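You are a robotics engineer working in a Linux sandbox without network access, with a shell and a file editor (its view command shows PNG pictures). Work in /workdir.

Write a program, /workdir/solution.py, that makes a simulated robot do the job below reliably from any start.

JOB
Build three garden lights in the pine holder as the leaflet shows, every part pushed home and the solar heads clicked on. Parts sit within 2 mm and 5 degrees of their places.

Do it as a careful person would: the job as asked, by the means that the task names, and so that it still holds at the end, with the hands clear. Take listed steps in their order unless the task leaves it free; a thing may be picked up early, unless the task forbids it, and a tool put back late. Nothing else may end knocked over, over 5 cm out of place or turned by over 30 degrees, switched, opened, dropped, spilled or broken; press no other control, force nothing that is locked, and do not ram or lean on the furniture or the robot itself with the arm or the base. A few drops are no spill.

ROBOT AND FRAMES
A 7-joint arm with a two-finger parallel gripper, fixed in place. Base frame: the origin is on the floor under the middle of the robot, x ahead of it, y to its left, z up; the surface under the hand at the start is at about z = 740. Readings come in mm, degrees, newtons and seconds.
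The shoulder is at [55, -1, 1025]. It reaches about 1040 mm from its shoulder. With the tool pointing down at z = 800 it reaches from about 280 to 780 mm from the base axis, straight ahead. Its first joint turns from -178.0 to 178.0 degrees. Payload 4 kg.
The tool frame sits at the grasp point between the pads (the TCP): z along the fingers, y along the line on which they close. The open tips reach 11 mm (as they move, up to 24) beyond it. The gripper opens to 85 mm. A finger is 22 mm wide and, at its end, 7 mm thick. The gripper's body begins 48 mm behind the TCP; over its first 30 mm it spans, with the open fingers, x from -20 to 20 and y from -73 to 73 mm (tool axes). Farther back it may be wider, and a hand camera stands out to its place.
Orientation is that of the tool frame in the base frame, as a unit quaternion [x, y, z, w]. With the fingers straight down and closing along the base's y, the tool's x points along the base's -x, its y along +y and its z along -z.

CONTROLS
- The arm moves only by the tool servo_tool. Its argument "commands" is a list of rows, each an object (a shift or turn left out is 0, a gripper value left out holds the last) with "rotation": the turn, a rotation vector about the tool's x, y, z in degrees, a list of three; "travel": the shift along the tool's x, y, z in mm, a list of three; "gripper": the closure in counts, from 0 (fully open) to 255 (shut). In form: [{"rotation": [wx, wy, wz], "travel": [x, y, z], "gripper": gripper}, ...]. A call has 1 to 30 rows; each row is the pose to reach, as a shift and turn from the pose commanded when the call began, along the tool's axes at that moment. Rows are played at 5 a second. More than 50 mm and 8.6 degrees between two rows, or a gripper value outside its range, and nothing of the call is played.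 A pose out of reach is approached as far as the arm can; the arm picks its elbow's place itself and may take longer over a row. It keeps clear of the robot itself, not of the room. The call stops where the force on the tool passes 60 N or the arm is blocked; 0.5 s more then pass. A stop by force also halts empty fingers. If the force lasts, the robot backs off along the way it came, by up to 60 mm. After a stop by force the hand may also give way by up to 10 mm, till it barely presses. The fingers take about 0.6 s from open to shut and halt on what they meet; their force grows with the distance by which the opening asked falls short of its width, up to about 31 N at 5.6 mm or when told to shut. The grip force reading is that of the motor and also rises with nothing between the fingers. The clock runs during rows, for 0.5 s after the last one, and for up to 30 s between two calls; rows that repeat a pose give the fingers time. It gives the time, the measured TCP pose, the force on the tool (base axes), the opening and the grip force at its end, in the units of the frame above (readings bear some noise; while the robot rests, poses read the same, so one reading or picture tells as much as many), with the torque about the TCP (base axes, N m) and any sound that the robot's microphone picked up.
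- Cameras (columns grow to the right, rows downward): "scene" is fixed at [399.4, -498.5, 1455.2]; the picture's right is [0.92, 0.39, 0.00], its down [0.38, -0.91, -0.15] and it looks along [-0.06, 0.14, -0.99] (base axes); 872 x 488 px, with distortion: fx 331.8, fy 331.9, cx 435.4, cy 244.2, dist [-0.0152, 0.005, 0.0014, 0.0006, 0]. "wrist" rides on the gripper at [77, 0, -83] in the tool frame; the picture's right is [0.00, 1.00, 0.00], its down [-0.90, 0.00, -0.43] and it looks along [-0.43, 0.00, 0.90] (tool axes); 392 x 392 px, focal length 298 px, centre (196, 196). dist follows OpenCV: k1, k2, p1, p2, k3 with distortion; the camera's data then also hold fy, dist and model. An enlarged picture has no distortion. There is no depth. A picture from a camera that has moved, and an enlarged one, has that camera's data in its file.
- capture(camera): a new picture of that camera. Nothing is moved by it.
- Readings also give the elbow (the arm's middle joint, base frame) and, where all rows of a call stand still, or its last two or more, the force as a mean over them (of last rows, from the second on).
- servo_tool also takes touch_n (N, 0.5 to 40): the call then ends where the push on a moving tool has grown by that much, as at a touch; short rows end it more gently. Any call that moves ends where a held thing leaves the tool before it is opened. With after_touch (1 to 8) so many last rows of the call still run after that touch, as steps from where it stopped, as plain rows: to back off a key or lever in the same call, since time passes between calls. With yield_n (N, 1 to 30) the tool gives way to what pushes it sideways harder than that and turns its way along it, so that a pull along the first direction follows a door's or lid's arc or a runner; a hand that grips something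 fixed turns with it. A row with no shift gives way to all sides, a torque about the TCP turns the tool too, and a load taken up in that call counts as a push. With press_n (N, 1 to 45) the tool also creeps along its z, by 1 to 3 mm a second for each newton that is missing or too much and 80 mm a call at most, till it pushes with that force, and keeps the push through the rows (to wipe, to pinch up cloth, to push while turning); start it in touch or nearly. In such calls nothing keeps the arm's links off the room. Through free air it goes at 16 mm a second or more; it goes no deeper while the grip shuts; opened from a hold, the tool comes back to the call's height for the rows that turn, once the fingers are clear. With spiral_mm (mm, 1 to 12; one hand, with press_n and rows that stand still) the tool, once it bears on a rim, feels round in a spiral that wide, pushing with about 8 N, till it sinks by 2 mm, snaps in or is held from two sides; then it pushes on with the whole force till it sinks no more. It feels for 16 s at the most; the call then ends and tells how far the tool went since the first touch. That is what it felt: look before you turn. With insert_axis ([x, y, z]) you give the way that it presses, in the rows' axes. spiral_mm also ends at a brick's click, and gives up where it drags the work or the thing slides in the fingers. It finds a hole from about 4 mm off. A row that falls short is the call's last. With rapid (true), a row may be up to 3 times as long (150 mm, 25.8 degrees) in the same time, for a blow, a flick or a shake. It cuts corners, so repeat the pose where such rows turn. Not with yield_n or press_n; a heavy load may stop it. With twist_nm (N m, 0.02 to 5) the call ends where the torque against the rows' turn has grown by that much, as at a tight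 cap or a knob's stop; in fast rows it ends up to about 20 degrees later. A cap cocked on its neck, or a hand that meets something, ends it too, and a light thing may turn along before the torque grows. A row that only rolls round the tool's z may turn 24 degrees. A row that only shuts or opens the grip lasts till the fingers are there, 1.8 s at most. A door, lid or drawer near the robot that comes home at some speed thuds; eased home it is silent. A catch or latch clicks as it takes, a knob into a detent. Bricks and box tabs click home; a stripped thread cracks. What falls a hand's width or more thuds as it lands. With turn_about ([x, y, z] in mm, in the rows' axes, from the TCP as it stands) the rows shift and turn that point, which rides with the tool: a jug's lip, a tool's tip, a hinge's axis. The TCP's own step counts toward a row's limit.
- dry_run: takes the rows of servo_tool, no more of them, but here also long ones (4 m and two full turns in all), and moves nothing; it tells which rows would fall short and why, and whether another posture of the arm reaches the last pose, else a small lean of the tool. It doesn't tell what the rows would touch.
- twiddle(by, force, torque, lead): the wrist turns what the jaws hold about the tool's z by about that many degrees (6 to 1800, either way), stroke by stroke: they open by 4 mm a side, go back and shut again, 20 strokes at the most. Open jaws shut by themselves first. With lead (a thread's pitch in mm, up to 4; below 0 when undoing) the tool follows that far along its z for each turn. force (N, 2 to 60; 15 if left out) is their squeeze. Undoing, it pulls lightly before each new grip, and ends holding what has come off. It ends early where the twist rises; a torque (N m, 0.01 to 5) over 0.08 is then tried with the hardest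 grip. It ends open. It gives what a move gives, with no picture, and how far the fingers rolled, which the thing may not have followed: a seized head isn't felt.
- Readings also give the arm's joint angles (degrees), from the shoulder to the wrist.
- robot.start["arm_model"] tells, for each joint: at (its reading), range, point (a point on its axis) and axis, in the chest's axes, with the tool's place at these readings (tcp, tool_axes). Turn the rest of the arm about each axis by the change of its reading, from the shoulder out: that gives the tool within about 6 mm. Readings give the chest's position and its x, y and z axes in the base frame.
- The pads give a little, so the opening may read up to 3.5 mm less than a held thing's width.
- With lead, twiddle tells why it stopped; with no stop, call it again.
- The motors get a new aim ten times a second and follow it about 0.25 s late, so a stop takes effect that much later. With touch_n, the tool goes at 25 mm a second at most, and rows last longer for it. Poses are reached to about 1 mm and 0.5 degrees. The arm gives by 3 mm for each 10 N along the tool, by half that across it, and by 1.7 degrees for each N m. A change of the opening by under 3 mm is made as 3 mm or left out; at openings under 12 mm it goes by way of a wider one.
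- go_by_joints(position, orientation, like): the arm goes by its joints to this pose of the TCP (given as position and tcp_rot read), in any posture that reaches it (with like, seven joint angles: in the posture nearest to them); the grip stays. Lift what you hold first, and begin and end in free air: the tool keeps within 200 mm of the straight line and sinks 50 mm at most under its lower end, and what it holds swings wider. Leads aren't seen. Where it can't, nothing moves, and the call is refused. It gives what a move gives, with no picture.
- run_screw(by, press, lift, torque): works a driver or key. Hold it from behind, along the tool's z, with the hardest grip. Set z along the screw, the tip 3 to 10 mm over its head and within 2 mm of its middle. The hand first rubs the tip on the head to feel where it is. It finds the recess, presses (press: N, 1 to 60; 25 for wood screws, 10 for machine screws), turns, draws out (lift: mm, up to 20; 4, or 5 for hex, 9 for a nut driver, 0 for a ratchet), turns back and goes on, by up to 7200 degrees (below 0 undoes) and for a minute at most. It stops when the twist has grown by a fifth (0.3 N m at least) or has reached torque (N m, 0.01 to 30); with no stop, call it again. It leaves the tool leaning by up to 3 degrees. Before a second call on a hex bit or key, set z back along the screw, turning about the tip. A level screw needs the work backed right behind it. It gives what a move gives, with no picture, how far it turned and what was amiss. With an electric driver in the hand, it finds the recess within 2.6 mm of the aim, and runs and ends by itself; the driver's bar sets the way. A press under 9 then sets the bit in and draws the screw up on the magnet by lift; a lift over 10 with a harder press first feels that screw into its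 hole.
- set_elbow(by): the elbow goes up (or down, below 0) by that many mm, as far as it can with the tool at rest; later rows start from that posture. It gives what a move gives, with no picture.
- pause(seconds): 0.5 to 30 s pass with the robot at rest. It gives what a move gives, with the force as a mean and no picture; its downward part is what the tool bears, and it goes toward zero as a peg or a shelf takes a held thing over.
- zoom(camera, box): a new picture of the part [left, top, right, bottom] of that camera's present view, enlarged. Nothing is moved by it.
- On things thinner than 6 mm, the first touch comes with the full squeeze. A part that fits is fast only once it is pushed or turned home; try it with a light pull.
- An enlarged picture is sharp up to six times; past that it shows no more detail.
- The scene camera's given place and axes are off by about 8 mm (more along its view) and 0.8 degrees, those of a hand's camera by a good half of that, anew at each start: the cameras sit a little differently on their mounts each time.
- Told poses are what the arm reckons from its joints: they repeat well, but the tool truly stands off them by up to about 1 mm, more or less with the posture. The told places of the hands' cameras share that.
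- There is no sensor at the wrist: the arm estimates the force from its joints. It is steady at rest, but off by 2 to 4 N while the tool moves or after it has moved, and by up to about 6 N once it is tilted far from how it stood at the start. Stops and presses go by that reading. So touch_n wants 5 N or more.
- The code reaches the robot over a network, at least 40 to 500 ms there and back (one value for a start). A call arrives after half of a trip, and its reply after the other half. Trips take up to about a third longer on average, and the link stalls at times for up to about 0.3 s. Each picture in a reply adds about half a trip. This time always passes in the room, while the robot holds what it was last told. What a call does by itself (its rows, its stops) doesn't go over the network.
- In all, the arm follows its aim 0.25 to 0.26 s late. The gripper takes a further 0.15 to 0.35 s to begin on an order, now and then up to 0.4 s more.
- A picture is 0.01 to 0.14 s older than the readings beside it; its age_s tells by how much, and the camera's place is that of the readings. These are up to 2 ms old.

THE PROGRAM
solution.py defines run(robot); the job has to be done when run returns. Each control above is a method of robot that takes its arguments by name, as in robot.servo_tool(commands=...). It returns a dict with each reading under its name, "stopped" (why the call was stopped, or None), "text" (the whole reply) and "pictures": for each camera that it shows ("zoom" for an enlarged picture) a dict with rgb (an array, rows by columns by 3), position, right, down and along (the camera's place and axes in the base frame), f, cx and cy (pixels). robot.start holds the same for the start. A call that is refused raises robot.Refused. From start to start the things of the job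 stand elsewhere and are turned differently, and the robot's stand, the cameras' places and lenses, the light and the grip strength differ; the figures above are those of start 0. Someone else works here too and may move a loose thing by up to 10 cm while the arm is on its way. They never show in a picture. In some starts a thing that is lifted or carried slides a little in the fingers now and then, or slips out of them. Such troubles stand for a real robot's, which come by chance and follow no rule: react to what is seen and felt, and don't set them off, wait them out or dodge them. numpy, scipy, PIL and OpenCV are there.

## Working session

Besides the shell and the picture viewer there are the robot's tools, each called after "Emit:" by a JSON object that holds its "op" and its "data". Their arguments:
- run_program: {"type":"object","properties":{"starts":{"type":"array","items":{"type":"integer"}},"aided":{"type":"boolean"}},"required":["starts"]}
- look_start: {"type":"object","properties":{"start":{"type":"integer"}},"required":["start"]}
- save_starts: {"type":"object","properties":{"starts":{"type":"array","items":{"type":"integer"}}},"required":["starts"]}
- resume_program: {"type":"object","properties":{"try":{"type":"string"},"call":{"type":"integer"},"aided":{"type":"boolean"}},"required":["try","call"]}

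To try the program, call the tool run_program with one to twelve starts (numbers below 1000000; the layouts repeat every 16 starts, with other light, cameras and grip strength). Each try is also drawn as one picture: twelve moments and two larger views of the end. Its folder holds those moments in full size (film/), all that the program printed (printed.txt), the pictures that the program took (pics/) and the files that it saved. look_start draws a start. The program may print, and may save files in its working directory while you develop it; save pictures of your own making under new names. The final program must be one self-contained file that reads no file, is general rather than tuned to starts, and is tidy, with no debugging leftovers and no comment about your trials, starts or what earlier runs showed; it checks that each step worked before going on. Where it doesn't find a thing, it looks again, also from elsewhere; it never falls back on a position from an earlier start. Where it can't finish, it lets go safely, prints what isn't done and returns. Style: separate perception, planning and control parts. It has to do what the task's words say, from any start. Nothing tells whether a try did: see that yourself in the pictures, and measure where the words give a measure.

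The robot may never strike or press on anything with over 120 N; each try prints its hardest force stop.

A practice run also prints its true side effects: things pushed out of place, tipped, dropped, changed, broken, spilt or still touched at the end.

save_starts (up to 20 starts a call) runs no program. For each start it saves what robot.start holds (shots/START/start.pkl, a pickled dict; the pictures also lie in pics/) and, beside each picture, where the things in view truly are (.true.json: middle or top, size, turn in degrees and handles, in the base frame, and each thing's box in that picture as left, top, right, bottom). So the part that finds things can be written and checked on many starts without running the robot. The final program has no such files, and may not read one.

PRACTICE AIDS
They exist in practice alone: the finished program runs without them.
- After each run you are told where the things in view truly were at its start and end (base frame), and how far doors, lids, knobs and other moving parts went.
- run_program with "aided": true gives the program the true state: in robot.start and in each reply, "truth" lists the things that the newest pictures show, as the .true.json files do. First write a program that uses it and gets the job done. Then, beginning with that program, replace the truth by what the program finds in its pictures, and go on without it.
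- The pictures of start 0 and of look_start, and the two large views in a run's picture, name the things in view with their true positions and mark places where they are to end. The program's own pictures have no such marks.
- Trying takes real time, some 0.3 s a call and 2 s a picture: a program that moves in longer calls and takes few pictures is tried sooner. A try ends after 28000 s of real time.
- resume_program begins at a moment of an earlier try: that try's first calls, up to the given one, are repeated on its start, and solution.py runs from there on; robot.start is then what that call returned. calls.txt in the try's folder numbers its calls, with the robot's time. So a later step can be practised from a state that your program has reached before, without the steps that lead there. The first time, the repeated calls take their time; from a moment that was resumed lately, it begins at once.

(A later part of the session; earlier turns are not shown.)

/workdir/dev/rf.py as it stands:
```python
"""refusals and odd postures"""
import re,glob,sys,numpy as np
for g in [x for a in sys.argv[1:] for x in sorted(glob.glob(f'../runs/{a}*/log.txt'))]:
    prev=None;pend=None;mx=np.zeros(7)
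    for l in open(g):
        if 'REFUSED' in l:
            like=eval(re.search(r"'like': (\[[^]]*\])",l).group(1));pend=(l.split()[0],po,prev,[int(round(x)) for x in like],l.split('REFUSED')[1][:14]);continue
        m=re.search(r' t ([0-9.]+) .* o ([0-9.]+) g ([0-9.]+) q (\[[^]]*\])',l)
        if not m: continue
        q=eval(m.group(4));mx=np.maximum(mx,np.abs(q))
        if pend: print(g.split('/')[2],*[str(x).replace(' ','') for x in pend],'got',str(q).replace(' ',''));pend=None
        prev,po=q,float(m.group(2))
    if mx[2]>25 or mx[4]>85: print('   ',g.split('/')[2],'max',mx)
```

Emit:
{"op": "run_program", "data": {"starts": [66,70,59,65], "aided": true}}

```text
start 66: the program ran to its end; ended at 303 s after 189 calls; force stops 0; side effects: none; picture: runs/021_start66/film.png
truly, at the start (base frame, mm): ground spike middle [515.0, -60.0, 773.0], turned -122.0 degrees; steel stem middle [635.0, -134.0, 802.0], turned -122.0 degrees; reflector base middle [169.0, -534.0, 777.0], turned 80.0 degrees; ribbed lens middle [191.0, -318.0, 762.0], turned 32.0 degrees; ground spike middle [479.0, -119.0, 773.0], turned -122.0 degrees; steel stem middle [598.0, -193.0, 802.0], turned -122.0 degrees; reflector base middle [409.0, -657.0, 777.0], turned -66.0 degrees; ribbed lens middle [99.0, -414.0, 762.0], turned 20.0 degrees; ground spike middle [442.0, -179.0, 773.0], turned -122.0 degrees; steel stem middle [561.0, -253.0, 802.0], turned -122.0 degrees; reflector base middle [238.0, -716.0, 777.0], turned 109.0 degrees; ribbed lens middle [-82.0, -606.0, 762.0], turned 149.0 degrees; solar head middle [264.0, -370.0, 750.0], turned -145.0 degrees; solar head middle [34.0, -504.0, 750.0], turned 159.0 degrees; solar head middle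 [-90.0, -718.0, 750.0], turned -26.0 degrees
truly, at the end (base frame, mm): ground spike middle [244.0, -541.0, 794.0], turned -90.0 degrees; steel stem middle [635.0, -134.0, 802.0], turned -122.0 degrees; reflector base middle [169.0, -534.0, 777.0], turned 80.0 degrees; ribbed lens middle [191.0, -318.0, 762.0], turned 32.0 degrees; ground spike middle [400.0, -385.0, 794.0], turned 11.0 degrees; steel stem middle [598.0, -193.0, 802.0], turned -122.0 degrees; reflector base middle [409.0, -657.0, 777.0], turned -66.0 degrees; ribbed lens middle [99.0, -414.0, 762.0], turned 20.0 degrees; ground spike middle [322.0, -463.0, 794.0], turned -79.0 degrees; steel stem middle [561.0, -253.0, 802.0], turned -122.0 degrees; reflector base middle [238.0, -716.0, 777.0], turned 109.0 degrees; ribbed lens middle [-82.0, -606.0, 762.0], turned 149.0 degrees; solar head middle [264.0, -370.0, 750.0], turned -145.0 degrees; solar head middle [34.0, -504.0, 750.0], turned 159.0 degrees; solar head middle [-90.0, -718.0, 750.0], turned -26.0 degrees
The lights are built.

start 70: the program ran to its end; ended at 348 s after 211 calls; force stops 0; side effects: none; picture: runs/021_start70/film.png
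truly, at the start (base frame, mm): ground spike middle [66.0, 584.0, 773.0], turned -16.0 degrees; steel stem middle [104.0, 720.0, 802.0], turned -16.0 degrees; reflector base middle [558.0, 102.0, 777.0], turned -132.0 degrees; ribbed lens middle [517.0, 217.0, 762.0], turned 145.0 degrees; ground spike middle [134.0, 565.0, 773.0], turned -16.0 degrees; steel stem middle [172.0, 701.0, 802.0], turned -16.0 degrees; reflector base middle [436.0, 336.0, 777.0], turned 37.0 degrees; ribbed lens middle [506.0, 50.0, 762.0], turned -35.0 degrees; ground spike middle [201.0, 547.0, 773.0], turned -16.0 degrees; steel stem middle [239.0, 682.0, 802.0], turned -16.0 degrees; reflector base middle [579.0, 11.0, 777.0], turned -144.0 degrees; ribbed lens middle [881.0, 190.0, 762.0], turned 139.0 degrees; solar head middle [655.0, 482.0, 750.0], turned 141.0 degrees; solar head middle [311.0, 326.0, 750.0], turned 175.0 degrees; solar head middle [702.0, -82.0, 750.0], turned 116.0 degrees
truly, at the end (base frame, mm): ground spike middle [350.0, 505.0, 794.0], turned -105.0 degrees; steel stem middle [104.0, 720.0, 802.0], turned -16.0 degrees; reflector base middle [558.0, 102.0, 777.0], turned -132.0 degrees; ribbed lens middle [517.0, 217.0, 762.0], turned 145.0 degrees; ground spike middle [428.0, 428.0, 794.0], turned 31.0 degrees; steel stem middle [172.0, 701.0, 802.0], turned -16.0 degrees; reflector base middle [436.0, 336.0, 777.0], turned 37.0 degrees; ribbed lens middle [506.0, 50.0, 762.0], turned -35.0 degrees; ground spike middle [506.0, 350.0, 794.0], turned -135.0 degrees; steel stem middle [239.0, 682.0, 802.0], turned -16.0 degrees; reflector base middle [579.0, 11.0, 777.0], turned -144.0 degrees; ribbed lens middle [881.0, 190.0, 762.0], turned 139.0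 degrees; solar head middle [655.0, 482.0, 750.0], turned 141.0 degrees; solar head middle [311.0, 326.0, 750.0], turned 175.0 degrees; solar head middle [702.0, -82.0, 750.0], turned 116.0 degrees
The lights are built.

start 59: the program ran to its end; ended at 287 s after 193 calls; force stops 0; side effects: none; picture: runs/021_start59/film.png
truly, at the start (base frame, mm): ground spike middle [462.0, 560.0, 773.0], turned -88.0 degrees; steel stem middle [602.0, 564.0, 802.0], turned -88.0 degrees; reflector base middle [616.0, 118.0, 777.0], turned 120.0 degrees; ribbed lens middle [383.0, -290.0, 762.0], turned 122.0 degrees; ground spike middle [464.0, 490.0, 773.0], turned -88.0 degrees; steel stem middle [604.0, 494.0, 802.0], turned -88.0 degrees; reflector base middle [761.0, -43.0, 777.0], turned 178.0 degrees; ribbed lens middle [500.0, -205.0, 762.0], turned 95.0 degrees; ground spike middle [466.0, 420.0, 773.0], turned -88.0 degrees; steel stem middle [607.0, 424.0, 802.0], turned -88.0 degrees; reflector base middle [688.0, -163.0, 777.0], turned 86.0 degrees; ribbed lens middle [482.0, -297.0, 762.0], turned 121.0 degrees; solar head middle [525.0, -91.0, 750.0], turned 97.0 degrees; solar head middle [459.0, 11.0, 750.0], turned 161.0 degrees; solar head middle [364.0, -157.0, 750.0], turned -108.0 degrees; parts board middle [519.0, 491.0, 756.0], turned -88.0 degrees
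truly, at the end (base frame, mm): ground spike middle [554.0, 40.0, 794.0], turned 123.0 degrees; steel stem middle [602.0, 564.0, 802.0], turned -88.0 degrees; reflector base middle [616.0, 118.0, 777.0], turned 120.0 degrees; ribbed lens middle [383.0, -290.0, 762.0], turned 122.0 degrees; ground spike middle [555.0, 150.0, 794.0], turned -144.0 degrees; steel stem middle [604.0, 494.0, 802.0], turned -88.0 degrees; reflector base middle [761.0, -43.0, 777.0], turned 178.0 degrees; ribbed lens middle [500.0, -205.0, 762.0], turned 95.0 degrees; ground spike middle [555.0, 260.0, 794.0], turned 133.0 degrees; steel stem middle [607.0, 424.0, 802.0], turned -88.0 degrees; reflector base middle [688.0, -163.0, 777.0], turned 86.0 degrees; ribbed lens middle [482.0, -297.0, 762.0], turned 121.0 degrees; solar head middle [525.0, -91.0, 750.0], turned 97.0 degrees; solar head middle [459.0, 11.0, 750.0], turned 161.0 degrees; solar head middle [364.0, -157.0, 750.0], turned -108.0 degrees
The lights are built.

start 65: the program ran to its end; ended at 323 s after 199 calls; force stops 0; side effects: none; picture: runs/021_start65/film.png
truly, at the start (base frame, mm): ground spike middle [61.0, 590.0, 773.0], turned -53.0 degrees; steel stem middle [174.0, 674.0, 802.0], turned -53.0 degrees; reflector base middle [406.0, 143.0, 777.0], turned -137.0 degrees; ribbed lens middle [232.0, 362.0, 762.0], turned -101.0 degrees; ground spike middle [102.0, 534.0, 773.0], turned -53.0 degrees; steel stem middle [215.0, 618.0, 802.0], turned -53.0 degrees; reflector base middle [642.0, 441.0, 777.0], turned -42.0 degrees; ribbed lens middle [475.0, 187.0, 762.0], turned -81.0 degrees; ground spike middle [144.0, 478.0, 773.0], turned -53.0 degrees; steel stem middle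 [257.0, 562.0, 802.0], turned -53.0 degrees; reflector base middle [887.0, 146.0, 777.0], turned 25.0 degrees; ribbed lens middle [654.0, -94.0, 762.0], turned -54.0 degrees; solar head middle [527.0, 73.0, 750.0], turned 0.0 degrees; solar head middle [396.0, 285.0, 750.0], turned 115.0 degrees; solar head middle [701.0, -8.0, 750.0], turned 107.0 degrees; parts board middle [147.0, 567.0, 756.0], turned -53.0 degrees
truly, at the end (base frame, mm): ground spike middle [506.0, 280.0, 794.0], turned 101.0 degrees; steel stem middle [174.0, 674.0, 802.0], turned -53.0 degrees; reflector base middle [406.0, 143.0, 777.0], turned -137.0 degrees; ribbed lens middle [232.0, 362.0, 762.0], turned -101.0 degrees; ground spike middle [428.0, 357.0, 794.0], turned 106.0 degrees; steel stem middle [215.0, 618.0, 802.0], turned -53.0 degrees; reflector base middle [642.0, 441.0, 777.0], turned -42.0 degrees; ribbed lens middle [475.0, 187.0, 762.0], turned -81.0 degrees; ground spike middle [350.0, 435.0, 794.0], turned 121.0 degrees; steel stem middle [257.0, 562.0, 802.0], turned -53.0 degrees; reflector base middle [887.0, 146.0, 777.0], turned 25.0 degrees; ribbed lens middle [654.0, -94.0, 762.0], turned -54.0 degrees; solar head middle [527.0, 73.0, 750.0], turned 0.0 degrees; solar head middle [396.0, 285.0, 750.0], turned 115.0 degrees; solar head middle [701.0, -8.0, 750.0], turned 107.0 degrees
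The lights are built.
```

```bash
cd /workdir/dev; ls; wc -l src/*.py core.py
```

```text
__pycache__
benches.pkl
build.sh
cal0.npy
cal0.py
core.py
dbg.py
ed.py
ev.py
ex.py
geo.py
gj.py
hy.py
idl.py
ih.py
ih2.py
ih3.py
ins.py
keep
kin.py
lg.sh
ln.sh
mont.py
ps.py
ps2.py
ps2.sh
rec.py
rf.py
rf2.py
rp.py
shp.py
sl.sh
sm.sh
src
sv.py
t1.py
t2.py
t3.py
te.py
viz.py
wrap.py
wrap_n.py
   300 src/a_geometry.py
   732 src/b_perception.py
   395 src/c_planning.py
   137 src/d_control.py
   352 src/e_job.py
  1916 core.py
  3832 total
```

```bash
cd /workdir/dev; python rf.py 021; cat wrap.py; cat dbg.py; ls /workdir
```

```text
021_start65 #2 84.7 None [87,12,0,72,0,81,0] itfoundnow got [79,12,-11,72,3,81,-2]
021_start65 #4 85.1 [79,12,-11,72,3,81,-2] [90,10,0,81,0,60,0] itfoundnow got [73,11,-21,80,6,60,-5]
021_start65 #30 85.1 [49,10,0,80,0,60,0] [90,10,0,81,0,60,0] itfoundnow got [73,11,-20,80,6,60,-4]
021_start65 #86 22.7 [107,40,0,92,42,45,81] [107,30,0,81,32,62,96] itfoundnow got [97,31,-16,80,41,66,90]
021_start65 #111 40.0 [82,27,-2,111,4,15,70] [100,27,0,97,29,48,98] itfoundnow got [96,27,-6,97,33,50,95]
021_start65 #131 22.7 [98,33,-3,102,38,40,88] [100,24,0,94,27,53,102] itfoundnow got [94,25,-8,94,31,55,98]
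    021_start66 max [ 97.  76.  27. 142.  90. 112. 156.]
021_start70 #15 85.2 [65,10,-3,81,1,59,0] [91,10,0,81,0,60,0] itfoundnow got [79,10,-15,80,4,60,-3]
021_start70 #29 85.2 [56,10,4,80,-1,60,1] [91,10,0,81,0,60,0] itfoundnow got [78,11,-16,80,4,60,-3]
021_start70 #152 40.5 [91,33,-1,99,1,15,8] [99,23,0,118,0,-15,-18] itfoundnow got [93,23,-8,117,-10,-15,-6]
021_start70 #154 40.5 [93,23,-8,117,-10,-15,-6] [99,23,0,118,-30,-15,12] itfoundnow got [91,23,-9,118,-36,-18,20]
021_start70 #156 40.5 [91,23,-9,118,-36,-18,20] [99,23,0,118,-60,-16,41] itfoundnow got [93,23,-7,118,-64,-18,46]
021_start70 #158 40.5 [93,23,-7,118,-64,-18,46] [99,23,0,118,-89,-16,70] itfoundnow got [92,23,-9,118,-88,-20,70]
021_start70 #160 40.5 [92,23,-9,118,-88,-20,70] [99,27,0,120,-70,-19,51] itfoundnow got [91,28,-10,120,-73,-23,55]
021_start70 #181 22.8 [98,31,-1,122,-25,-19,5] [99,29,-1,121,0,-15,-20] itfoundnow got [90,30,-12,121,-18,-16,1]
021_start70 #183 22.8 [90,30,-12,121,-18,-16,1] [99,17,0,114,0,15,-17] itfoundnow got [49,41,-77,112,-101,-46,96]
021_start70 #189 22.8 [72,31,-42,110,-2,-15,-8] [95,18,-6,110,0,15,-16] itfoundnow got [92,19,-9,110,4,15,-19]
021_start70 #191 22.8 [92,19,-9,110,4,15,-19] [99,17,0,110,-1,20,-16] itfoundnow got [93,17,-7,109,4,20,-20]
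    021_start70 max [ 99.  70.  77. 128. 101. 113.  96.]
import sys; sys.path.insert(0,'/workdir/dev')
import dbg
def run(robot): dbg.go(robot)
"""dev instrumentation: logs what perception and planning return"""
import core,numpy as np,time,pickle,traceback
from core import *
from rec import Rec
np.set_printoptions(precision=1,suppress=True,linewidth=200)
MAXREC=12
def fmt(x):
    if isinstance(x,Part): return f'<{x.shape.name.split()[-1]} m{x.middle} t{x.tilt:.1f} y{bearing(x.axis):.0f}>'
    if isinstance(x,Hold): return f'<hold c{x.cost:.0f} {fmt(x.pose)} {fmt(x.part)}>'
    if isinstance(x,Pose): return f'<{x.p} yaw{wrap(yaw_of(x)):.0f} lean{degrees(atan2(x.R[2,0],-x.R[2,2])):.0f}>'
    if isinstance(x,Match): return f'q{x.quality:.2f}{fmt(x.part)}'
    if isinstance(x,Light): return f'<light{x.hole} {len(x.parts)}>'
    if isinstance(x,(View,Bench)): return ''
    if isinstance(x,(tuple,list)): return ' '.join(fmt(y) for y in x)
    return str(x)
def instrument(R):
    ev=open('events.pkl','wb');best=[]
    def wrapm(cls,name,pre=False):
        f=getattr(cls,name,None)
        if f is None: return
        def g(self,*a,**k):
            if name=='recover':
                R.rec=R.__dict__.get('rec',0)+1
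                if R.rec>MAXREC: raise RuntimeError('too many setbacks')
            if pre: R.say('>>',name,fmt(a))
            if cls is Eyes: R.tag=name;best.clear()
            t=time.process_time()
            try: r=f(self,*a,**k)
            except Setback as e: R.say('!!',name,e);raise
            if not pre or r is not None:
                ex=''
                if cls is Eyes:
                    b=sorted(best,key=lambda m:-m.quality)
                    ex=' '.join(f'{m.part.shape.name.split()[-1]}{m.part.tilt:.0f}:{m.quality:.2f}' for m in b[:3])
                    pickle.dump((name,R.n,self.mount,a,r[0] if isinstance(r,tuple) else r),ev);ev.flush()
                R.say('  =',name,fmt(a),'->',fmt(r),ex,f'{time.process_time()-t:.1f}s')
            if name in('survey','look_round'): R.say('   loose',fmt(self.bench.loose))
            if name=='find_bench': R.mount=self.eyes.mount;R.say('   mount',self.eyes.mount.round(2).tolist(),fmt(self.bench.lights))
            return r
        setattr(cls,name,g)
    f0=Matcher.fit
    def fit(s,*a,**k): r=f0(s,*a,**k);best.append(r);return r
    Matcher.fit=fit
    fi=core.identify
    def ident(bench,view,place,shapes,toppled):
        best.clear();t=time.process_time();r=fi(bench,view,place,shapes,toppled)
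        b=sorted(best,key=lambda m:-m.quality)
        R.say('  = identify',toppled,place,'->',fmt(r),' '.join(f'{m.part.shape.name.split()[-1]}{m.part.tilt:.0f}:{m.quality:.2f}' for m in b[:3]),f'{time.process_time()-t:.1f}s')
        pickle.dump(('identify',view.picture['n'],R.mount,(place,toppled),r.part if r.quality>.48 else None),ev);ev.flush()
        return r
    core.identify=ident
    for n in 'locate in_hand on_light find_near'.split(): wrapm(Eyes,n)
    for n in 'find_bench survey look_round fetch insert lay_over push_home finish recover choose_seating let_go inspect withdraw travel_'.split(): wrapm(Builder,n,True)
    wrapm(Planner,'next_grasp')
def go(robot,fn=None):
    R=Rec(robot);instrument(R)
    try: (fn or core.run)(R)
    except Exception: traceback.print_exc(file=R.f);print(traceback.format_exc()[-400:])
    R.say('END real',round(time.time()-R.t0),'sim',R.last['time_s'])
dev
pics
runs
shots
solution.py
start0
```

```bash
cd /workdir/dev; cat src/a_geometry.py
```

```text
"""Build three solar garden lights in the pine holder, step by step as the leaflet shows.

Lengths are in mm, angles in degrees and forces in newtons. Places are in the base frame
unless a name or a docstring says otherwise.
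"""
from collections import Counter
from copy import copy
from dataclasses import dataclass, replace
from functools import lru_cache
from itertools import combinations, product
from math import acos, atan2, cos, degrees, hypot, radians, sin, sqrt

import cv2
import numpy as np
from numpy.linalg import norm
from scipy import ndimage
from scipy.optimize import least_squares
from scipy.spatial.transform import Rotation

# ======================================================================================
# Geometry: frames, the parts and the hand
# ======================================================================================

X, Y, UP = np.eye(3)
LEVEL = X + Y
TABLE_Z = 740.0
HOLDER_SIZE = (290.0, 60.0, 75.0)
BRACKETS_SIZE = (340.0, 30.0, 25.0)
HOLDER_TOP = TABLE_Z + HOLDER_SIZE[2]
HOLE_PITCH = 110.0
BOARD_HEIGHT = 12.0
DISH_BLOCK_HEIGHT = 22.0
CRADLE_HEIGHT = 33.0
LEAFLET_WIDTH, LEAFLET_HEIGHT, LEAFLET_LEAN = 420.0, 297.0, 27.0
FULL_OPENING = 85.3
PAD_HALF_WIDTH = 11.0


def unit(vector):
    return vector / np.maximum(norm(vector, axis=-1, keepdims=True), 1e-12)


def wrap(angle, period=360.0):
    return (angle + period / 2) % period - period / 2


def heading(angle):
    return np.array([cos(radians(angle)), sin(radians(angle)), 0.0])


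def bearing(vector):
    return degrees(atan2(vector[1], vector[0]))


def angle_between(a, b):
    return degrees(atan2(norm(np.cross(a, b)), a @ b))


def rot_z(angle):
    c, s = cos(radians(angle)), sin(radians(angle))
    return np.array([[c, -s, 0.0], [s, c, 0.0], [0.0, 0.0, 1.0]])


def rot_y(angle):
    c, s = cos(radians(angle)), sin(radians(angle))
    return np.array([[c, 0.0, s], [0.0, 1.0, 0.0], [-s, 0.0, c]])


def rotation(vector):
    return cv2.Rodrigues(np.radians(np.asarray(vector, float)))[0]


def rotation_vector(matrix):
    return Rotation.from_matrix(matrix).as_rotvec(degrees=True)


def frame_along(axis):
    """An orthonormal frame whose z is the axis and whose y is level."""
    y = np.cross(UP, axis)
    y = unit(y) if norm(y) > 1e-6 else Y
    return np.column_stack([np.cross(y, axis), y, axis])


def tool_axes(yaw, lean=0.0):
    """Fingers down with the camera's side towards yaw, then leant that way by lean."""
    return rot_z(yaw) @ np.diag([1.0, -1.0, -1.0]) @ rot_y(lean)


@dataclass(frozen=True, eq=False)
class Pose:
    p: np.ndarray
    R: np.ndarray

    def moved(self, shift):
        return Pose(self.p + shift, self.R)

    def apply(self, points):
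        return points @ self.R.T + self.p

    def inverse(self):
        return Pose(-self.p @ self.R, self.R.T)

    def step_to(self, other):
        """The shift and the turn to another pose, along this pose's axes."""
        return (other.p - self.p) @ self.R, rotation_vector(self.R.T @ other.R)

    def towards(self, other, share):
        shift, turn = self.step_to(other)
        return Pose(self.apply(share * shift), self.R @ rotation(share * turn))

    def is_near(self, other, distance, angle):
        shift, turn = self.step_to(other)
        return norm(shift) <= distance and norm(turn) <= angle


ORIGIN = Pose(np.zeros(3), np.eye(3))


def subdivide(poses, distance, angle):
    """The path through the poses in steps no longer than given, without its first pose."""
    path = []
    for a, b in zip(poses, poses[1:]):
        shift, turn = a.step_to(b)
        count = int(max(norm(shift) / distance, norm(turn) / angle)) + 1
        path += [a.towards(b, (i + 1) / count) for i in range(count)]
    return path


@dataclass(frozen=True, eq=False)
class Shape:
    """A round part. Heights run up from its foot as it stands in the finished light.

    An edge's contrast is 1 if it is brighter outside, -1 if inside and 0 if either may be.
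    """
    name: str
    profile: tuple          # (radius, height, contrast or None for an edge too faint to use)
    rims: tuple = ()        # (radius, height, contrast) of circles on the end faces
    lifted_rims: tuple = ()     # those that show only while it is held in the air
    clear: bool = False
    finned: float = -np.inf     # up to this height it is a cross of flat fins
    slack: float = 0.4      # how far its true outline may lie off that of the profile
    dark: tuple = (0, 1)    # the least and the most of it that looks dark
    rests: tuple = ()       # the tilts at which it rests on a level surface
    grip_height: float = 0.0
    shoulder: tuple = ()    # (opening, height) at which the fingertips can push it down
    seat: float = 0.0       # height of the foot over the holder's top, when home
    buried: float = 0.0     # the height up to which it cannot be made out, when home
    play: float = 2.7       # how far off its line it still finds its way in
    overlap: float = 0.0    # travel from meeting the part beneath to home
    caught: float = 0.0     # the stretch of that travel in which it can no longer miss
    tight: float = 0.0      # the last stretch, which needs a push

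    @property
    def length(self):
        return self.profile[-1][1]

    @property
    def radius(self):
        return max(point[0] for point in self.profile)

    @property
    def width(self):
        return 2 * self.radius

    @property
    def free_opening(self):
        """The opening at which the fingers pass the part."""
        return self.width + 17


def dome(radius, height, sign):
    """The profile of a dark half ball, upwards; it bulges up if sign is 1, down if -1."""
    angles = sorted(sign * radians(angle) for angle in (0, 20, 40, 60, 80, 89))
    return tuple((radius * cos(a), height + radius * sin(a), 1) for a in angles)


HOLE = Shape("hole", ((8.3, -1, None), (8.3, 0, None)), rims=((8.3, 0, 1),), slack=0.8)
SPIKE = Shape(
    "ground spike",
    ((0.5, 0, 1), (8, 32, 0), (8, 68, 0), (11.4, 68, 0), (11.4, 73, 0), (9, 73, 0))
    + dome(9, 86, 1),
    finned=68, slack=0.8, dark=(0.5, 1), rests=(84.5, 101),
    grip_height=70, shoulder=(0, 95), seat=-68, buried=68, play=5, overlap=68, caught=30)
STEM = Shape(
    "steel stem", ((10, 0, None), (10.4, 0.4, 0), (10.4, 99.4, 0), (10, 100, None)),
    rims=((9.45, 0, 1), (9.45, 100, 1)), rests=(0, 90),
    grip_height=84, shoulder=(14, 100), seat=5, overlap=22, caught=17, tight=10)
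REFLECTOR = Shape(
    "reflector base",
    dome(9, 9, -1) + ((9, 22, 1), (11, 22, 1), (23.9, 31.8, 1), (23.9, 43, 1), (19.6, 43, 1),
                      (19.6, 52.8, 1), (15, 52.8, 0), (1.2, 74, 0)),
    rims=((15, 52.8, 0),), dark=(0.2, 1), rests=(0, 59.5, 90, 114),
    grip_height=37.5, shoulder=(41, 43), seat=83, buried=22, overlap=22, caught=17, tight=10)
LENS = Shape(
    "ribbed lens", ((22.8, 0, 0), (22.8, 10, 0), (26, 38, 0), (26, 43.7, 0), (25, 45, None)),
    rims=((23.15, 45, 0), (26, 43.7, 0)), lifted_rims=((19.95, 0, 0), (22.85, 0, 0)),
    clear=True, dark=(0, 0.2), rests=(0, 84.5, 180), grip_height=39, shoulder=(42, 45), seat=126,
    play=1.35, overlap=31, caught=7.5, tight=5)
HEAD = Shape(
    "solar head", ((29.1, 0, 0), (29.15, 17.3, 0), (27.6, 20, 0)), rims=((24.6, 20, 1),),
    rests=(0, 90, 180), grip_height=11, shoulder=(20, 20), seat=165,
    play=1.35, overlap=6, caught=3.2, tight=1.2)
STEPS = (SPIKE, STEM, REFLECTOR, LENS, HEAD)


@dataclass(frozen=True, eq=False)
class Part:
    shape: Shape
    foot: np.ndarray
    axis: np.ndarray

    def at(self, height):
        return self.foot + height * self.axis

    @property
    def middle(self):
        return self.at(self.shape.length / 2)

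    @property
    def top(self):
        return self.at(self.shape.length)

    @property
    def waist(self):
        """The point of the axis at which it is gripped."""
        return self.at(self.shape.grip_height)

    @property
    def tilt(self):
        return angle_between(self.axis, UP)

    @property
    def lowest(self):
        return min(self.at(h)[2] - r * hypot(*self.axis[:2]) for r, h, _ in self.shape.profile)

    def moved(self, shift):
        return replace(self, foot=self.foot + shift)

    def turned(self, vector):
        """The part after a turn about its waist."""
        return self.moved(-self.waist).carried_by(Pose(self.waist, rotation(vector)))

    def carried_by(self, pose):
        return Part(self.shape, pose.apply(self.foot), pose.R @ self.axis)

    def rings(self, count=12):
        """Points round each circle of the profile, as an array [circle, point, xyz]."""
        spokes = np.array([heading(360 * i / count) for i in range(count)])
        spokes = spokes @ frame_along(self.axis).T
        return np.array([self.at(h) + r * spokes for r, h, _ in self.shape.profile])


def resting(shape, tilt, yaw, level):
    """A part at rest on a level, with its middle over the origin."""
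    axis = rot_z(yaw) @ rot_y(tilt) @ UP
    part = Part(shape, -axis * shape.length / 2, axis)
    return part.moved((level - part.lowest) * UP)


@dataclass(frozen=True, eq=False)
class Box:
    pose: Pose
    half: np.ndarray

    def corners(self):
        return self.pose.apply(np.array(list(product((-1, 1), repeat=3))) * self.half)

    @property
    def top(self):
        return self.pose.p[2] + self.half[2]

    def margin(self, point):
        """How far inside the sides of a standing box a point lies."""
        return (self.half - np.abs((point - self.pose.p) @ self.pose.R))[:2].min()


CAMERA = Pose(np.array([76.9, 0.0, -83.0]), rot_y(-25.48) @ rot_z(90))     # in the tool frame


def tip_reach(opening):
    """How far the fingertips stand beyond the TCP at an opening."""
    return min(24.0, sqrt(57.15 ** 2 - (opening / 2 - 5) ** 2) - 32.3)


@lru_cache(maxsize=None)
def hand_spheres(opening):
    """Rows of x, y, z, radius in the tool frame that cover the hand up to the wrist."""
    gap, tip = opening / 2, tip_reach(opening)
    side = [(x, gap + share * thickness, tip - back, 0)
            for back, thickness in ((0, 7), (13, 9), (26, 12), (38, 15))
            for x in (-PAD_HALF_WIDTH, 0, PAD_HALF_WIDTH) for share in (0, 1)]
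    for x in (-7, 7):
        side += [(x, gap + 17, tip - 50, 13), (x, gap / 2 + 38, tip / 2 - 52, 13),
                 (x, 54 + gap / 7, -62, 14), (x, 28, -60, 14)]
    side += [(0, 22, -88, 30), (52, 6, -108, 14), (70, 10, -98, 16), (86, 10, -90, 16),
             (-44, 8, -90, 15), (-44, 8, -108, 15), (54, 12, -160, 20), (54, 32, -160, 20)]
    middle = [(0, 0, -72, 24)] + [(0, 0, -z, 40) for z in range(100, 200, 25)]
    middle += [(0, 0, -z, 48) for z in range(205, 320, 35)]
    return np.array(side + [(x, -y, z, r) for x, y, z, r in side] + middle, float)
```

```bash
cd /workdir/dev; cat src/c_planning.py
```

```text
# ======================================================================================
# Planning: reach, clearance, routes and grasps
# ======================================================================================

class Kinematics:
    """The arm with its elbow up, which leaves six joints and a closed solution."""
    FLIP = np.diag([-1.0, -1.0, 1.0])
    SPARE = np.array([5.0, 5.0, 0.0, 3.0, 5.0, 5.0, 12.0])
    SWING = np.array([55.0, 50.0, 50.0, 60.0, 90.0, 80.0, 120.0])       # the most in one go
    BENT = 15.0             # a wrist bent by less than this is nearly straight

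    def __init__(self, start):
        model = start["arm_model"]
        points = np.array(model["point"])
        self.shoulder = np.array([*points[0, :2], points[1, 2]]) + start["chest position"]
        self.upper = norm(points[3] - points[1])
        self.fore = norm(points[5] - points[3])
        self.hand = norm(model["tcp"] - points[5])
        self.limits = np.array(model["range"])[:, 1] - self.SPARE
        self.longest = self.upper + self.fore - 7.0

    def wrist(self, pose):
        return pose.p - self.hand * pose.R[:, 2]

    def elbow(self, joints):
        return self.shoulder + rot_z(joints[0]) @ rot_y(joints[1]) @ UP * self.upper

    def forward(self, joints):
        forearm = rot_z(joints[0]) @ rot_y(joints[1]) @ rot_z(-joints[2]) @ rot_y(joints[3])
        axes = forearm @ rot_z(-joints[4]) @ rot_y(joints[5]) @ rot_z(-joints[6]) @ self.FLIP
        return Pose(self.elbow(joints) + self.fore * forearm[:, 2] + self.hand * axes[:, 2], axes)

    def nearest_joints(self, pose):
        """Joint angles for a pose, in range or not."""
        arm = self.wrist(pose) - self.shoulder
        cosine = (arm @ arm - self.upper ** 2 - self.fore ** 2) / (2 * self.upper * self.fore)
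        bend = acos(min(1.0, max(-1.0, cosine)))
        pitch = (atan2(hypot(arm[0], arm[1]), arm[2])
                 - atan2(self.fore * sin(bend), self.upper + self.fore * cos(bend)))
        rest = (rot_z(bearing(arm)) @ rot_y(degrees(pitch + bend))).T @ pose.R @ self.FLIP
        roll = wrap(bearing(rest[:, 2]), 180.0)
        rest = rot_z(-roll) @ rest
        nod = degrees(atan2(rest[0, 2], rest[2, 2]))
        spin = bearing((rot_y(-nod) @ rest)[:, 0])
        return np.array([bearing(arm), degrees(pitch), 0.0, degrees(bend), -roll, nod, -spin])

    def joints(self, pose):
        """Joint angles for a pose, or None if it is out of reach."""
        if norm(self.wrist(pose) - self.shoulder) > self.longest + 0.5:
            return None
        joints = self.nearest_joints(pose)
        return joints if np.all(np.abs(joints) <= self.limits) else None

    def drawn_in(self, pose):
        """The pose, shifted level towards the shoulder if it lies too far out."""
        arm = self.wrist(pose) - self.shoulder
        excess = hypot(arm[0], arm[1]) - sqrt(max(self.longest ** 2 - arm[2] ** 2, 0.0))
        return pose.moved(-max(excess, 0.0) * heading(bearing(arm)))

    def swings(self, first, last):
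        """Postures on the way to another, in swings that can also be followed by rows.

        The pose does not fix the roll of a straight wrist. So the wrist bends through only
        while it is rolled level, and rolls in short swings while it is nearly straight.
        """
        stops = [first, last]
        if first[5] * last[5] < 0:
            for nod in self.BENT * np.sign([last[5], first[5]]):
                share = np.clip((nod - first[5]) / (last[5] - first[5]), 0, 1)
                *arm, roll, _, spin = first + share * (last - first)
                stops.insert(1, np.clip([*arm, 0.0, nod, roll + spin], -self.limits, self.limits))
        postures = []
        for a, b in zip(stops, stops[1:]):
            count = max(np.max(np.abs(b - a) / self.SWING),
                        abs(b[4] - a[4]) / (2 * max(min(abs(a[5]), abs(b[5])), self.BENT)))
            postures += list(np.linspace(a, b, int(count) + 2)[1:])
        return postures


class Obstacles:
    """The table with the boxes and round parts on it, for telling clearances."""

    def __init__(self, boxes, parts):
        self.boxes = list(boxes)
        self.middles = np.array([part.middle for part in parts]).reshape(-1, 3)
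        self.axes = np.array([part.axis for part in parts]).reshape(-1, 3)
        self.radii = np.array([part.shape.radius for part in parts])
        self.halves = np.array([part.shape.length / 2 for part in parts])

    def clearance(self, spheres):
        """The least gap between the spheres and the things on the table."""
        points, gaps = spheres[:, :3], np.full(len(spheres), 500.0)
        for box in self.boxes:
            beyond = np.abs((points - box.pose.p) @ box.pose.R) - box.half
            gaps = np.minimum(gaps, self._distance(beyond))
        if len(self.radii):
            offsets = points[:, None] - self.middles
            along = np.einsum("ijk,jk->ij", offsets, self.axes)
            across = np.sqrt(np.abs(np.einsum("ijk,ijk->ij", offsets, offsets) - along ** 2))
            beyond = np.stack([across - self.radii, np.abs(along) - self.halves], axis=-1)
            gaps = np.minimum(gaps, self._distance(beyond).min(axis=1))
        return float((gaps - spheres[:, 3]).min())

    @staticmethod
    def _distance(beyond):
        return norm(np.maximum(beyond, 0.0), axis=-1) + np.minimum(beyond.max(axis=-1), 0.0)


class Body:
    """What moves with the tool: the hand at an opening and the part that it holds."""

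    def __init__(self, kinematics, opening, held=None):
        self.kinematics = kinematics
        self.spheres = hand_spheres(round(opening))
        if held is not None:
            ends = held.rings(10)
            skin = np.concatenate([ends, (ends[1:] + ends[:-1]) / 2]).reshape(-1, 3)
            self.spheres = np.vstack([self.spheres, np.column_stack([skin, np.ones(len(skin))])])

    def clearance(self, joints, obstacles):
        """The least gap to anything. The table's height is sure, so its gap counts more."""
        pose = self.kinematics.forward(joints)
        forearm = np.linspace(self.kinematics.wrist(pose), self.kinematics.elbow(joints), 8)
        spheres = np.block([[pose.apply(self.spheres[:, :3]), self.spheres[:, 3:]],
                            [forearm, np.full((8, 1), 46.0)]])
        over_table = spheres[:, 2] - spheres[:, 3] - TABLE_Z
        over_table *= np.where(spheres[:, 3] > 1, 1.0, 10.0)
        return min(obstacles.clearance(spheres), over_table.min())

    def cost(self, poses, obstacles):
        """How awkward the worst of some poses is; infinite if one is out of reach or too tight."""
        worst = 0.0
        for pose in poses:
            joints = self.kinematics.joints(pose)
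            gap = -1.0 if joints is None else self.clearance(joints, obstacles)
            if gap < 2.5:
                return np.inf
            bend, roll, nod, spin = np.abs(joints[3:])
            worst = max(worst, max(22 - gap, 0) ** 2 / 6 + max(30 - bend, bend - 138, 0)
                        + max(roll - 50, 0) + max(nod - 105, 0) + max(15 - nod, 0) * (1 + roll / 40)
                        + 0.04 * spin + max(spin - 125, 0))
        return worst


class Route:
    """A way by the joints from a posture through some poses, with the gaps along it."""
    STEP = np.array([1.2, 1.2, 2.0, 1.5, 3.0, 2.5, 6.0])

    def __init__(self, posture, stops, body, obstacles):
        kinematics = body.kinematics
        self.stops, self.postures = stops, [posture]
        for stop in stops:
            joints = kinematics.nearest_joints(kinematics.drawn_in(stop))
            joints = np.clip(joints, -kinematics.limits - 2, kinematics.limits + 2)
            if stop is not stops[-1]:
                joints[5] = np.copysign(max(abs(joints[5]), kinematics.BENT), joints[5])
            self.postures += kinematics.swings(self.postures[-1], joints)
        self.gaps = np.array([
            body.clearance(joints, obstacles) for a, b in zip(self.postures, self.postures[1:])
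            for joints in np.linspace(a, b, int(np.max(np.abs(b - a) / self.STEP)) + 2)])
        self.risk = np.exp(-self.gaps / 3).sum()

    def keeps(self, gap):
        """Whether it keeps so far from everything, or about as far as its ends do."""
        return self.gaps.min() >= min(self.gaps[0], self.gaps[-1], gap) - 2.0


def plan_route(posture, goal, body, obstacles):
    """The postures along a clear way to a pose, or None.

    The lowest clear way up, across and down is taken. Failing that, the highest one is bent
    here and there for as long as that helps.
    """
    start = body.kinematics.forward(posture)
    low, high = sorted((start.p[2], goal.p[2]))
    for height in np.arange(low, max(high, 1130) + 36, 35):
        tops = [end.moved((height - end.p[2]) * UP) for end in (start, goal) if height > end.p[2]]
        route = Route(posture, tops + [goal], body, obstacles)
        if route.keeps(25):
            return route.postures[1:]
    stops = [start.towards(tops[0], 0.3), *tops, goal.towards(tops[1], 0.3), goal]
    route, dice = Route(posture, stops, body, obstacles), np.random.default_rng(0)
    for index in [0, 1, 2, 3] * 40:
        if route.keeps(15):
            break
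        stops = list(route.stops)
        stops[index] = Pose(stops[index].p + dice.normal(0, 20, 3),
                            rotation(dice.normal(0, 7, 3)) @ stops[index].R)
        route = min(route, Route(posture, stops, body, obstacles), key=lambda way: way.risk)
    return route.postures[1:] if route.keeps(5) else None


@dataclass(frozen=True, eq=False)
class Hold:
    """A pose of the tool with a part between the fingers."""
    cost: float
    pose: Pose
    part: Part

    @property
    def held(self):
        """The part in the tool frame."""
        return self.part.carried_by(self.pose.inverse())


def pad_point(part, axes):
    """Where on the pads a part's waist is to sit (tool frame), for a tool with these axes."""
    tip = tip_reach(part.shape.width - 2)
    down, along = -UP @ axes, part.axis @ axes
    if part.shape is SPIKE:
        x, depth = 5.0 * np.sign(along[0]), 8.5
    else:
        x, depth = 0.0, 13.0
    room = part.waist[2] - part.lowest - 2.5 - abs(down[1]) * (part.shape.free_opening / 2 + 7)

    def deepest(x):
        return (room - abs(down[0]) * PAD_HALF_WIDTH + down[0] * x) / down[2]

    if part.shape is not SPIKE and deepest(x) < depth:
        x = np.clip(14 * down[0], -5.5, 5.5)
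    depth = min(depth, deepest(x))
    return np.array([x, 0.0, tip - depth]) if depth > 4 else None


def pose_with(held, part, closing):
    """The tool pose that puts a held part in a place, with the fingers closing along a line."""
    def frame(axis, side):
        side = unit(side - (side @ axis) * axis)
        return np.column_stack([np.cross(side, axis), side, axis])

    axes = frame(part.axis, closing) @ frame(held.axis, Y).T
    return Pose(part.foot - axes @ held.foot, axes)


def pose_for(held, part, yaw):
    """The same, with the fingers level and the camera's side towards yaw."""
    return pose_with(held, part, heading(yaw - 90))


def yaw_of(pose):
    return bearing(pose.R[:, 1]) + 90


class Planner:
    """Chooses how to grip a part and how to set it in its place."""
    HOVER = 80.0
    CLOSE = 110.0           # within this of a light, the light is in the hand's way
    DEAD_END = 1000.0       # the cost of laying a part so that it cannot go straight on
    YAWS = np.arange(0, 360, 15)

    def __init__(self, kinematics, bench):
        self.kinematics, self.bench = kinematics, bench

    def obstacles(self, without=()):
        parts = [part for part in self.bench.parts if not any(part is other for other in without)]
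        return Obstacles(self.bench.furniture + self.bench.trays, parts)

    def over(self, pose, height=HOVER):
        return self.kinematics.drawn_in(pose.moved(height * UP))

    def way_up(self, pose):
        return [pose, self.over(pose, self.HOVER / 2), self.over(pose)]

    def grasps(self, part, without=()):
        """The ways to take a part, the easiest first."""
        if 4 < part.tilt < 176:
            yaws = bearing(part.axis) + np.array([0, 180])
            choices = product(yaws, range(-60, 61, 3), (0, -10, 10, -20, 20))
        else:
            choices = product(self.YAWS, range(-21, 50, 7), (0,))
        body = Body(self.kinematics, part.shape.free_opening)
        obstacles = self.obstacles([part, *without])
        holds = []
        for yaw, lean, roll in choices:
            axes = rotation(roll * part.axis) @ tool_axes(yaw, lean)
            point = pad_point(part, axes)
            if point is not None:
                pose = Pose(part.waist - axes @ point, axes)
                cost = body.cost(self.way_up(pose), obstacles)
                cost += 0.3 * abs(lean) + 0.004 * lean ** 2 + 4 * abs(roll)
                holds.append(Hold(cost, pose, part))
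        return sorted((hold for hold in holds if hold.cost < np.inf), key=lambda hold: hold.cost)

    def seating_pose(self, held, light, yaw):
        """Where to let go of a held part: at home, or as deep as the fingers can follow it."""
        pose = pose_for(held, light.seat(), yaw)
        pads = hand_spheres(round(held.shape.width))
        lowest = pose.apply(pads[pads[:, 3] == 0, :3])[:, 2].min()
        return pose.moved(max(light.hole[2] + 4 - lowest, 0.0) * UP)

    def seating(self, held, light, yaws=YAWS, without=()):
        """The easiest way to set a held part on a light; its cost is infinite if none works."""
        body = Body(self.kinematics, held.shape.free_opening)
        obstacles = self.obstacles([*light.parts[-1:], *without])
        holds = []
        for yaw in yaws:
            pose = self.seating_pose(held, light, yaw)
            cost = body.cost([pose, pose.moved(self.HOVER * UP)], obstacles)
            lean = angle_between(pose.R[:, 2], -UP)
            holds.append(Hold(cost + 0.004 * lean ** 2, pose, held.carried_by(pose)))
        return min(holds, key=lambda hold: hold.cost)

    def direct_grasp(self, part, light, without=()):
        """The easiest grasp from which a part can go straight onto a light, or None."""
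        best, seatings = Hold(np.inf, None, part), {}
        for grasp in self.grasps(part, without):
            if grasp.cost > best.cost:
                break
            key = tuple(grasp.held.axis.round(2))
            if key not in seatings:
                seatings[key] = self.seating(grasp.held, light, without=[part, *without]).cost
            if grasp.cost + seatings[key] < best.cost:
                best = replace(grasp, cost=grasp.cost + seatings[key])
        return best if best.cost < np.inf else None

    def free_places(self, without=()):
        """A few places on the table that have room round them and are easy to reach."""
        obstacles = self.obstacles(without)

        def drawback(place):
            room = obstacles.clearance(np.array([[*place[:2], TABLE_Z + 10, 0.0]]))
            return 0.3 * abs(norm((place - self.kinematics.shoulder)[:2]) - 560) - min(room, 130)

        places = []
        for place in sorted(self.bench.places, key=drawback)[:60]:
            if all(norm(place - other) > 70 for other in places):
                places.append(place)
        return places[:6]

    def set_downs(self, held, tilt, places, without=()):
        """The ways to lay a held part on the table at a tilt, the easiest first."""
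        body = Body(self.kinematics, held.shape.free_opening)
        obstacles = self.obstacles(without)
        holds = []
        for place, yaw, flip in product(places, self.YAWS, (0, 180) if tilt % 180 else (0,)):
            part = resting(held.shape, tilt, yaw, TABLE_Z).moved(place)
            pose = pose_for(held, part, yaw + flip)
            room = obstacles.clearance(np.array([[*part.middle, held.shape.length / 2 + 20]]))
            if pose.R[2, 2] < -0.45 and room > 10:
                holds.append(Hold(body.cost(self.way_up(pose), obstacles), pose, part))
        return sorted((hold for hold in holds if hold.cost < np.inf), key=lambda hold: hold.cost)

    def lay_over(self, held, light, without=()):
        """Where best to lay a held part down, so that it can be taken anew for a light."""
        later = Planner(self.kinematics, self.bench.ahead(held.shape))
        light = later.bench.lights[self.bench.lights.index(light)]
        places = later.free_places(without)
        best = Hold(np.inf, None, held)
        for tilt in held.shape.rests:
            if tilt > 0 or held.shape is not REFLECTOR:
                for hold in self.set_downs(held, tilt, places, without)[:40:3]:
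                    if hold.cost < best.cost - 30:
                        after = later.direct_grasp(hold.part, light, without)
                        cost = hold.cost + (after.cost if after else self.DEAD_END)
                        if cost < best.cost:
                            best = replace(hold, cost=cost)
        return best

    def roundabout_grasp(self, part, light):
        """The easiest grasp from which a part can be laid over for a light, or None."""
        tried = set()
        for grasp in self.grasps(part):
            key = tuple((grasp.held.axis * 4).round())
            if key not in tried and self.lay_over(grasp.held, light, [part]).cost < self.DEAD_END:
                return grasp
            tried.add(key)
        return None

    def will_be_hemmed_in(self, part):
        """Whether the lights will leave no good grasp on a part by the time that it is needed."""
        later = Planner(self.kinematics, self.bench.ahead(part.shape))
        return (self.bench.distance_to_lights(part.middle) < self.CLOSE
                and all(grasp.cost > 70 for grasp in later.grasps(part)))

    def next_grasp(self, light):
        """What to take next for a light, or None. Parts close to the lights go first."""
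        parts = [part for part in self.bench.loose if part.shape is light.needs]
        in_danger = [part for part in self.bench.loose
                     if part not in parts and self.will_be_hemmed_in(part)]
        for plan, choice in ((self.roundabout_grasp, in_danger), (self.direct_grasp, parts),
                             (self.roundabout_grasp, parts)):
            grasps = [grasp for grasp in (plan(part, light) for part in choice) if grasp]
            if grasps:
                return min(grasps, key=lambda grasp: (
                    min(self.bench.distance_to_lights(grasp.part.middle), self.CLOSE), grasp.cost))
        return None

    def next_light(self):
        """Of the lights that are least far on, the one farthest from the parts that they need."""
        def rank(light):
            places = [part.middle for part in self.bench.loose if part.shape is light.needs]
            return len(light.parts), -sum(norm(light.hole - place) for place in places)

        return min(self.bench.lights, key=rank)
```

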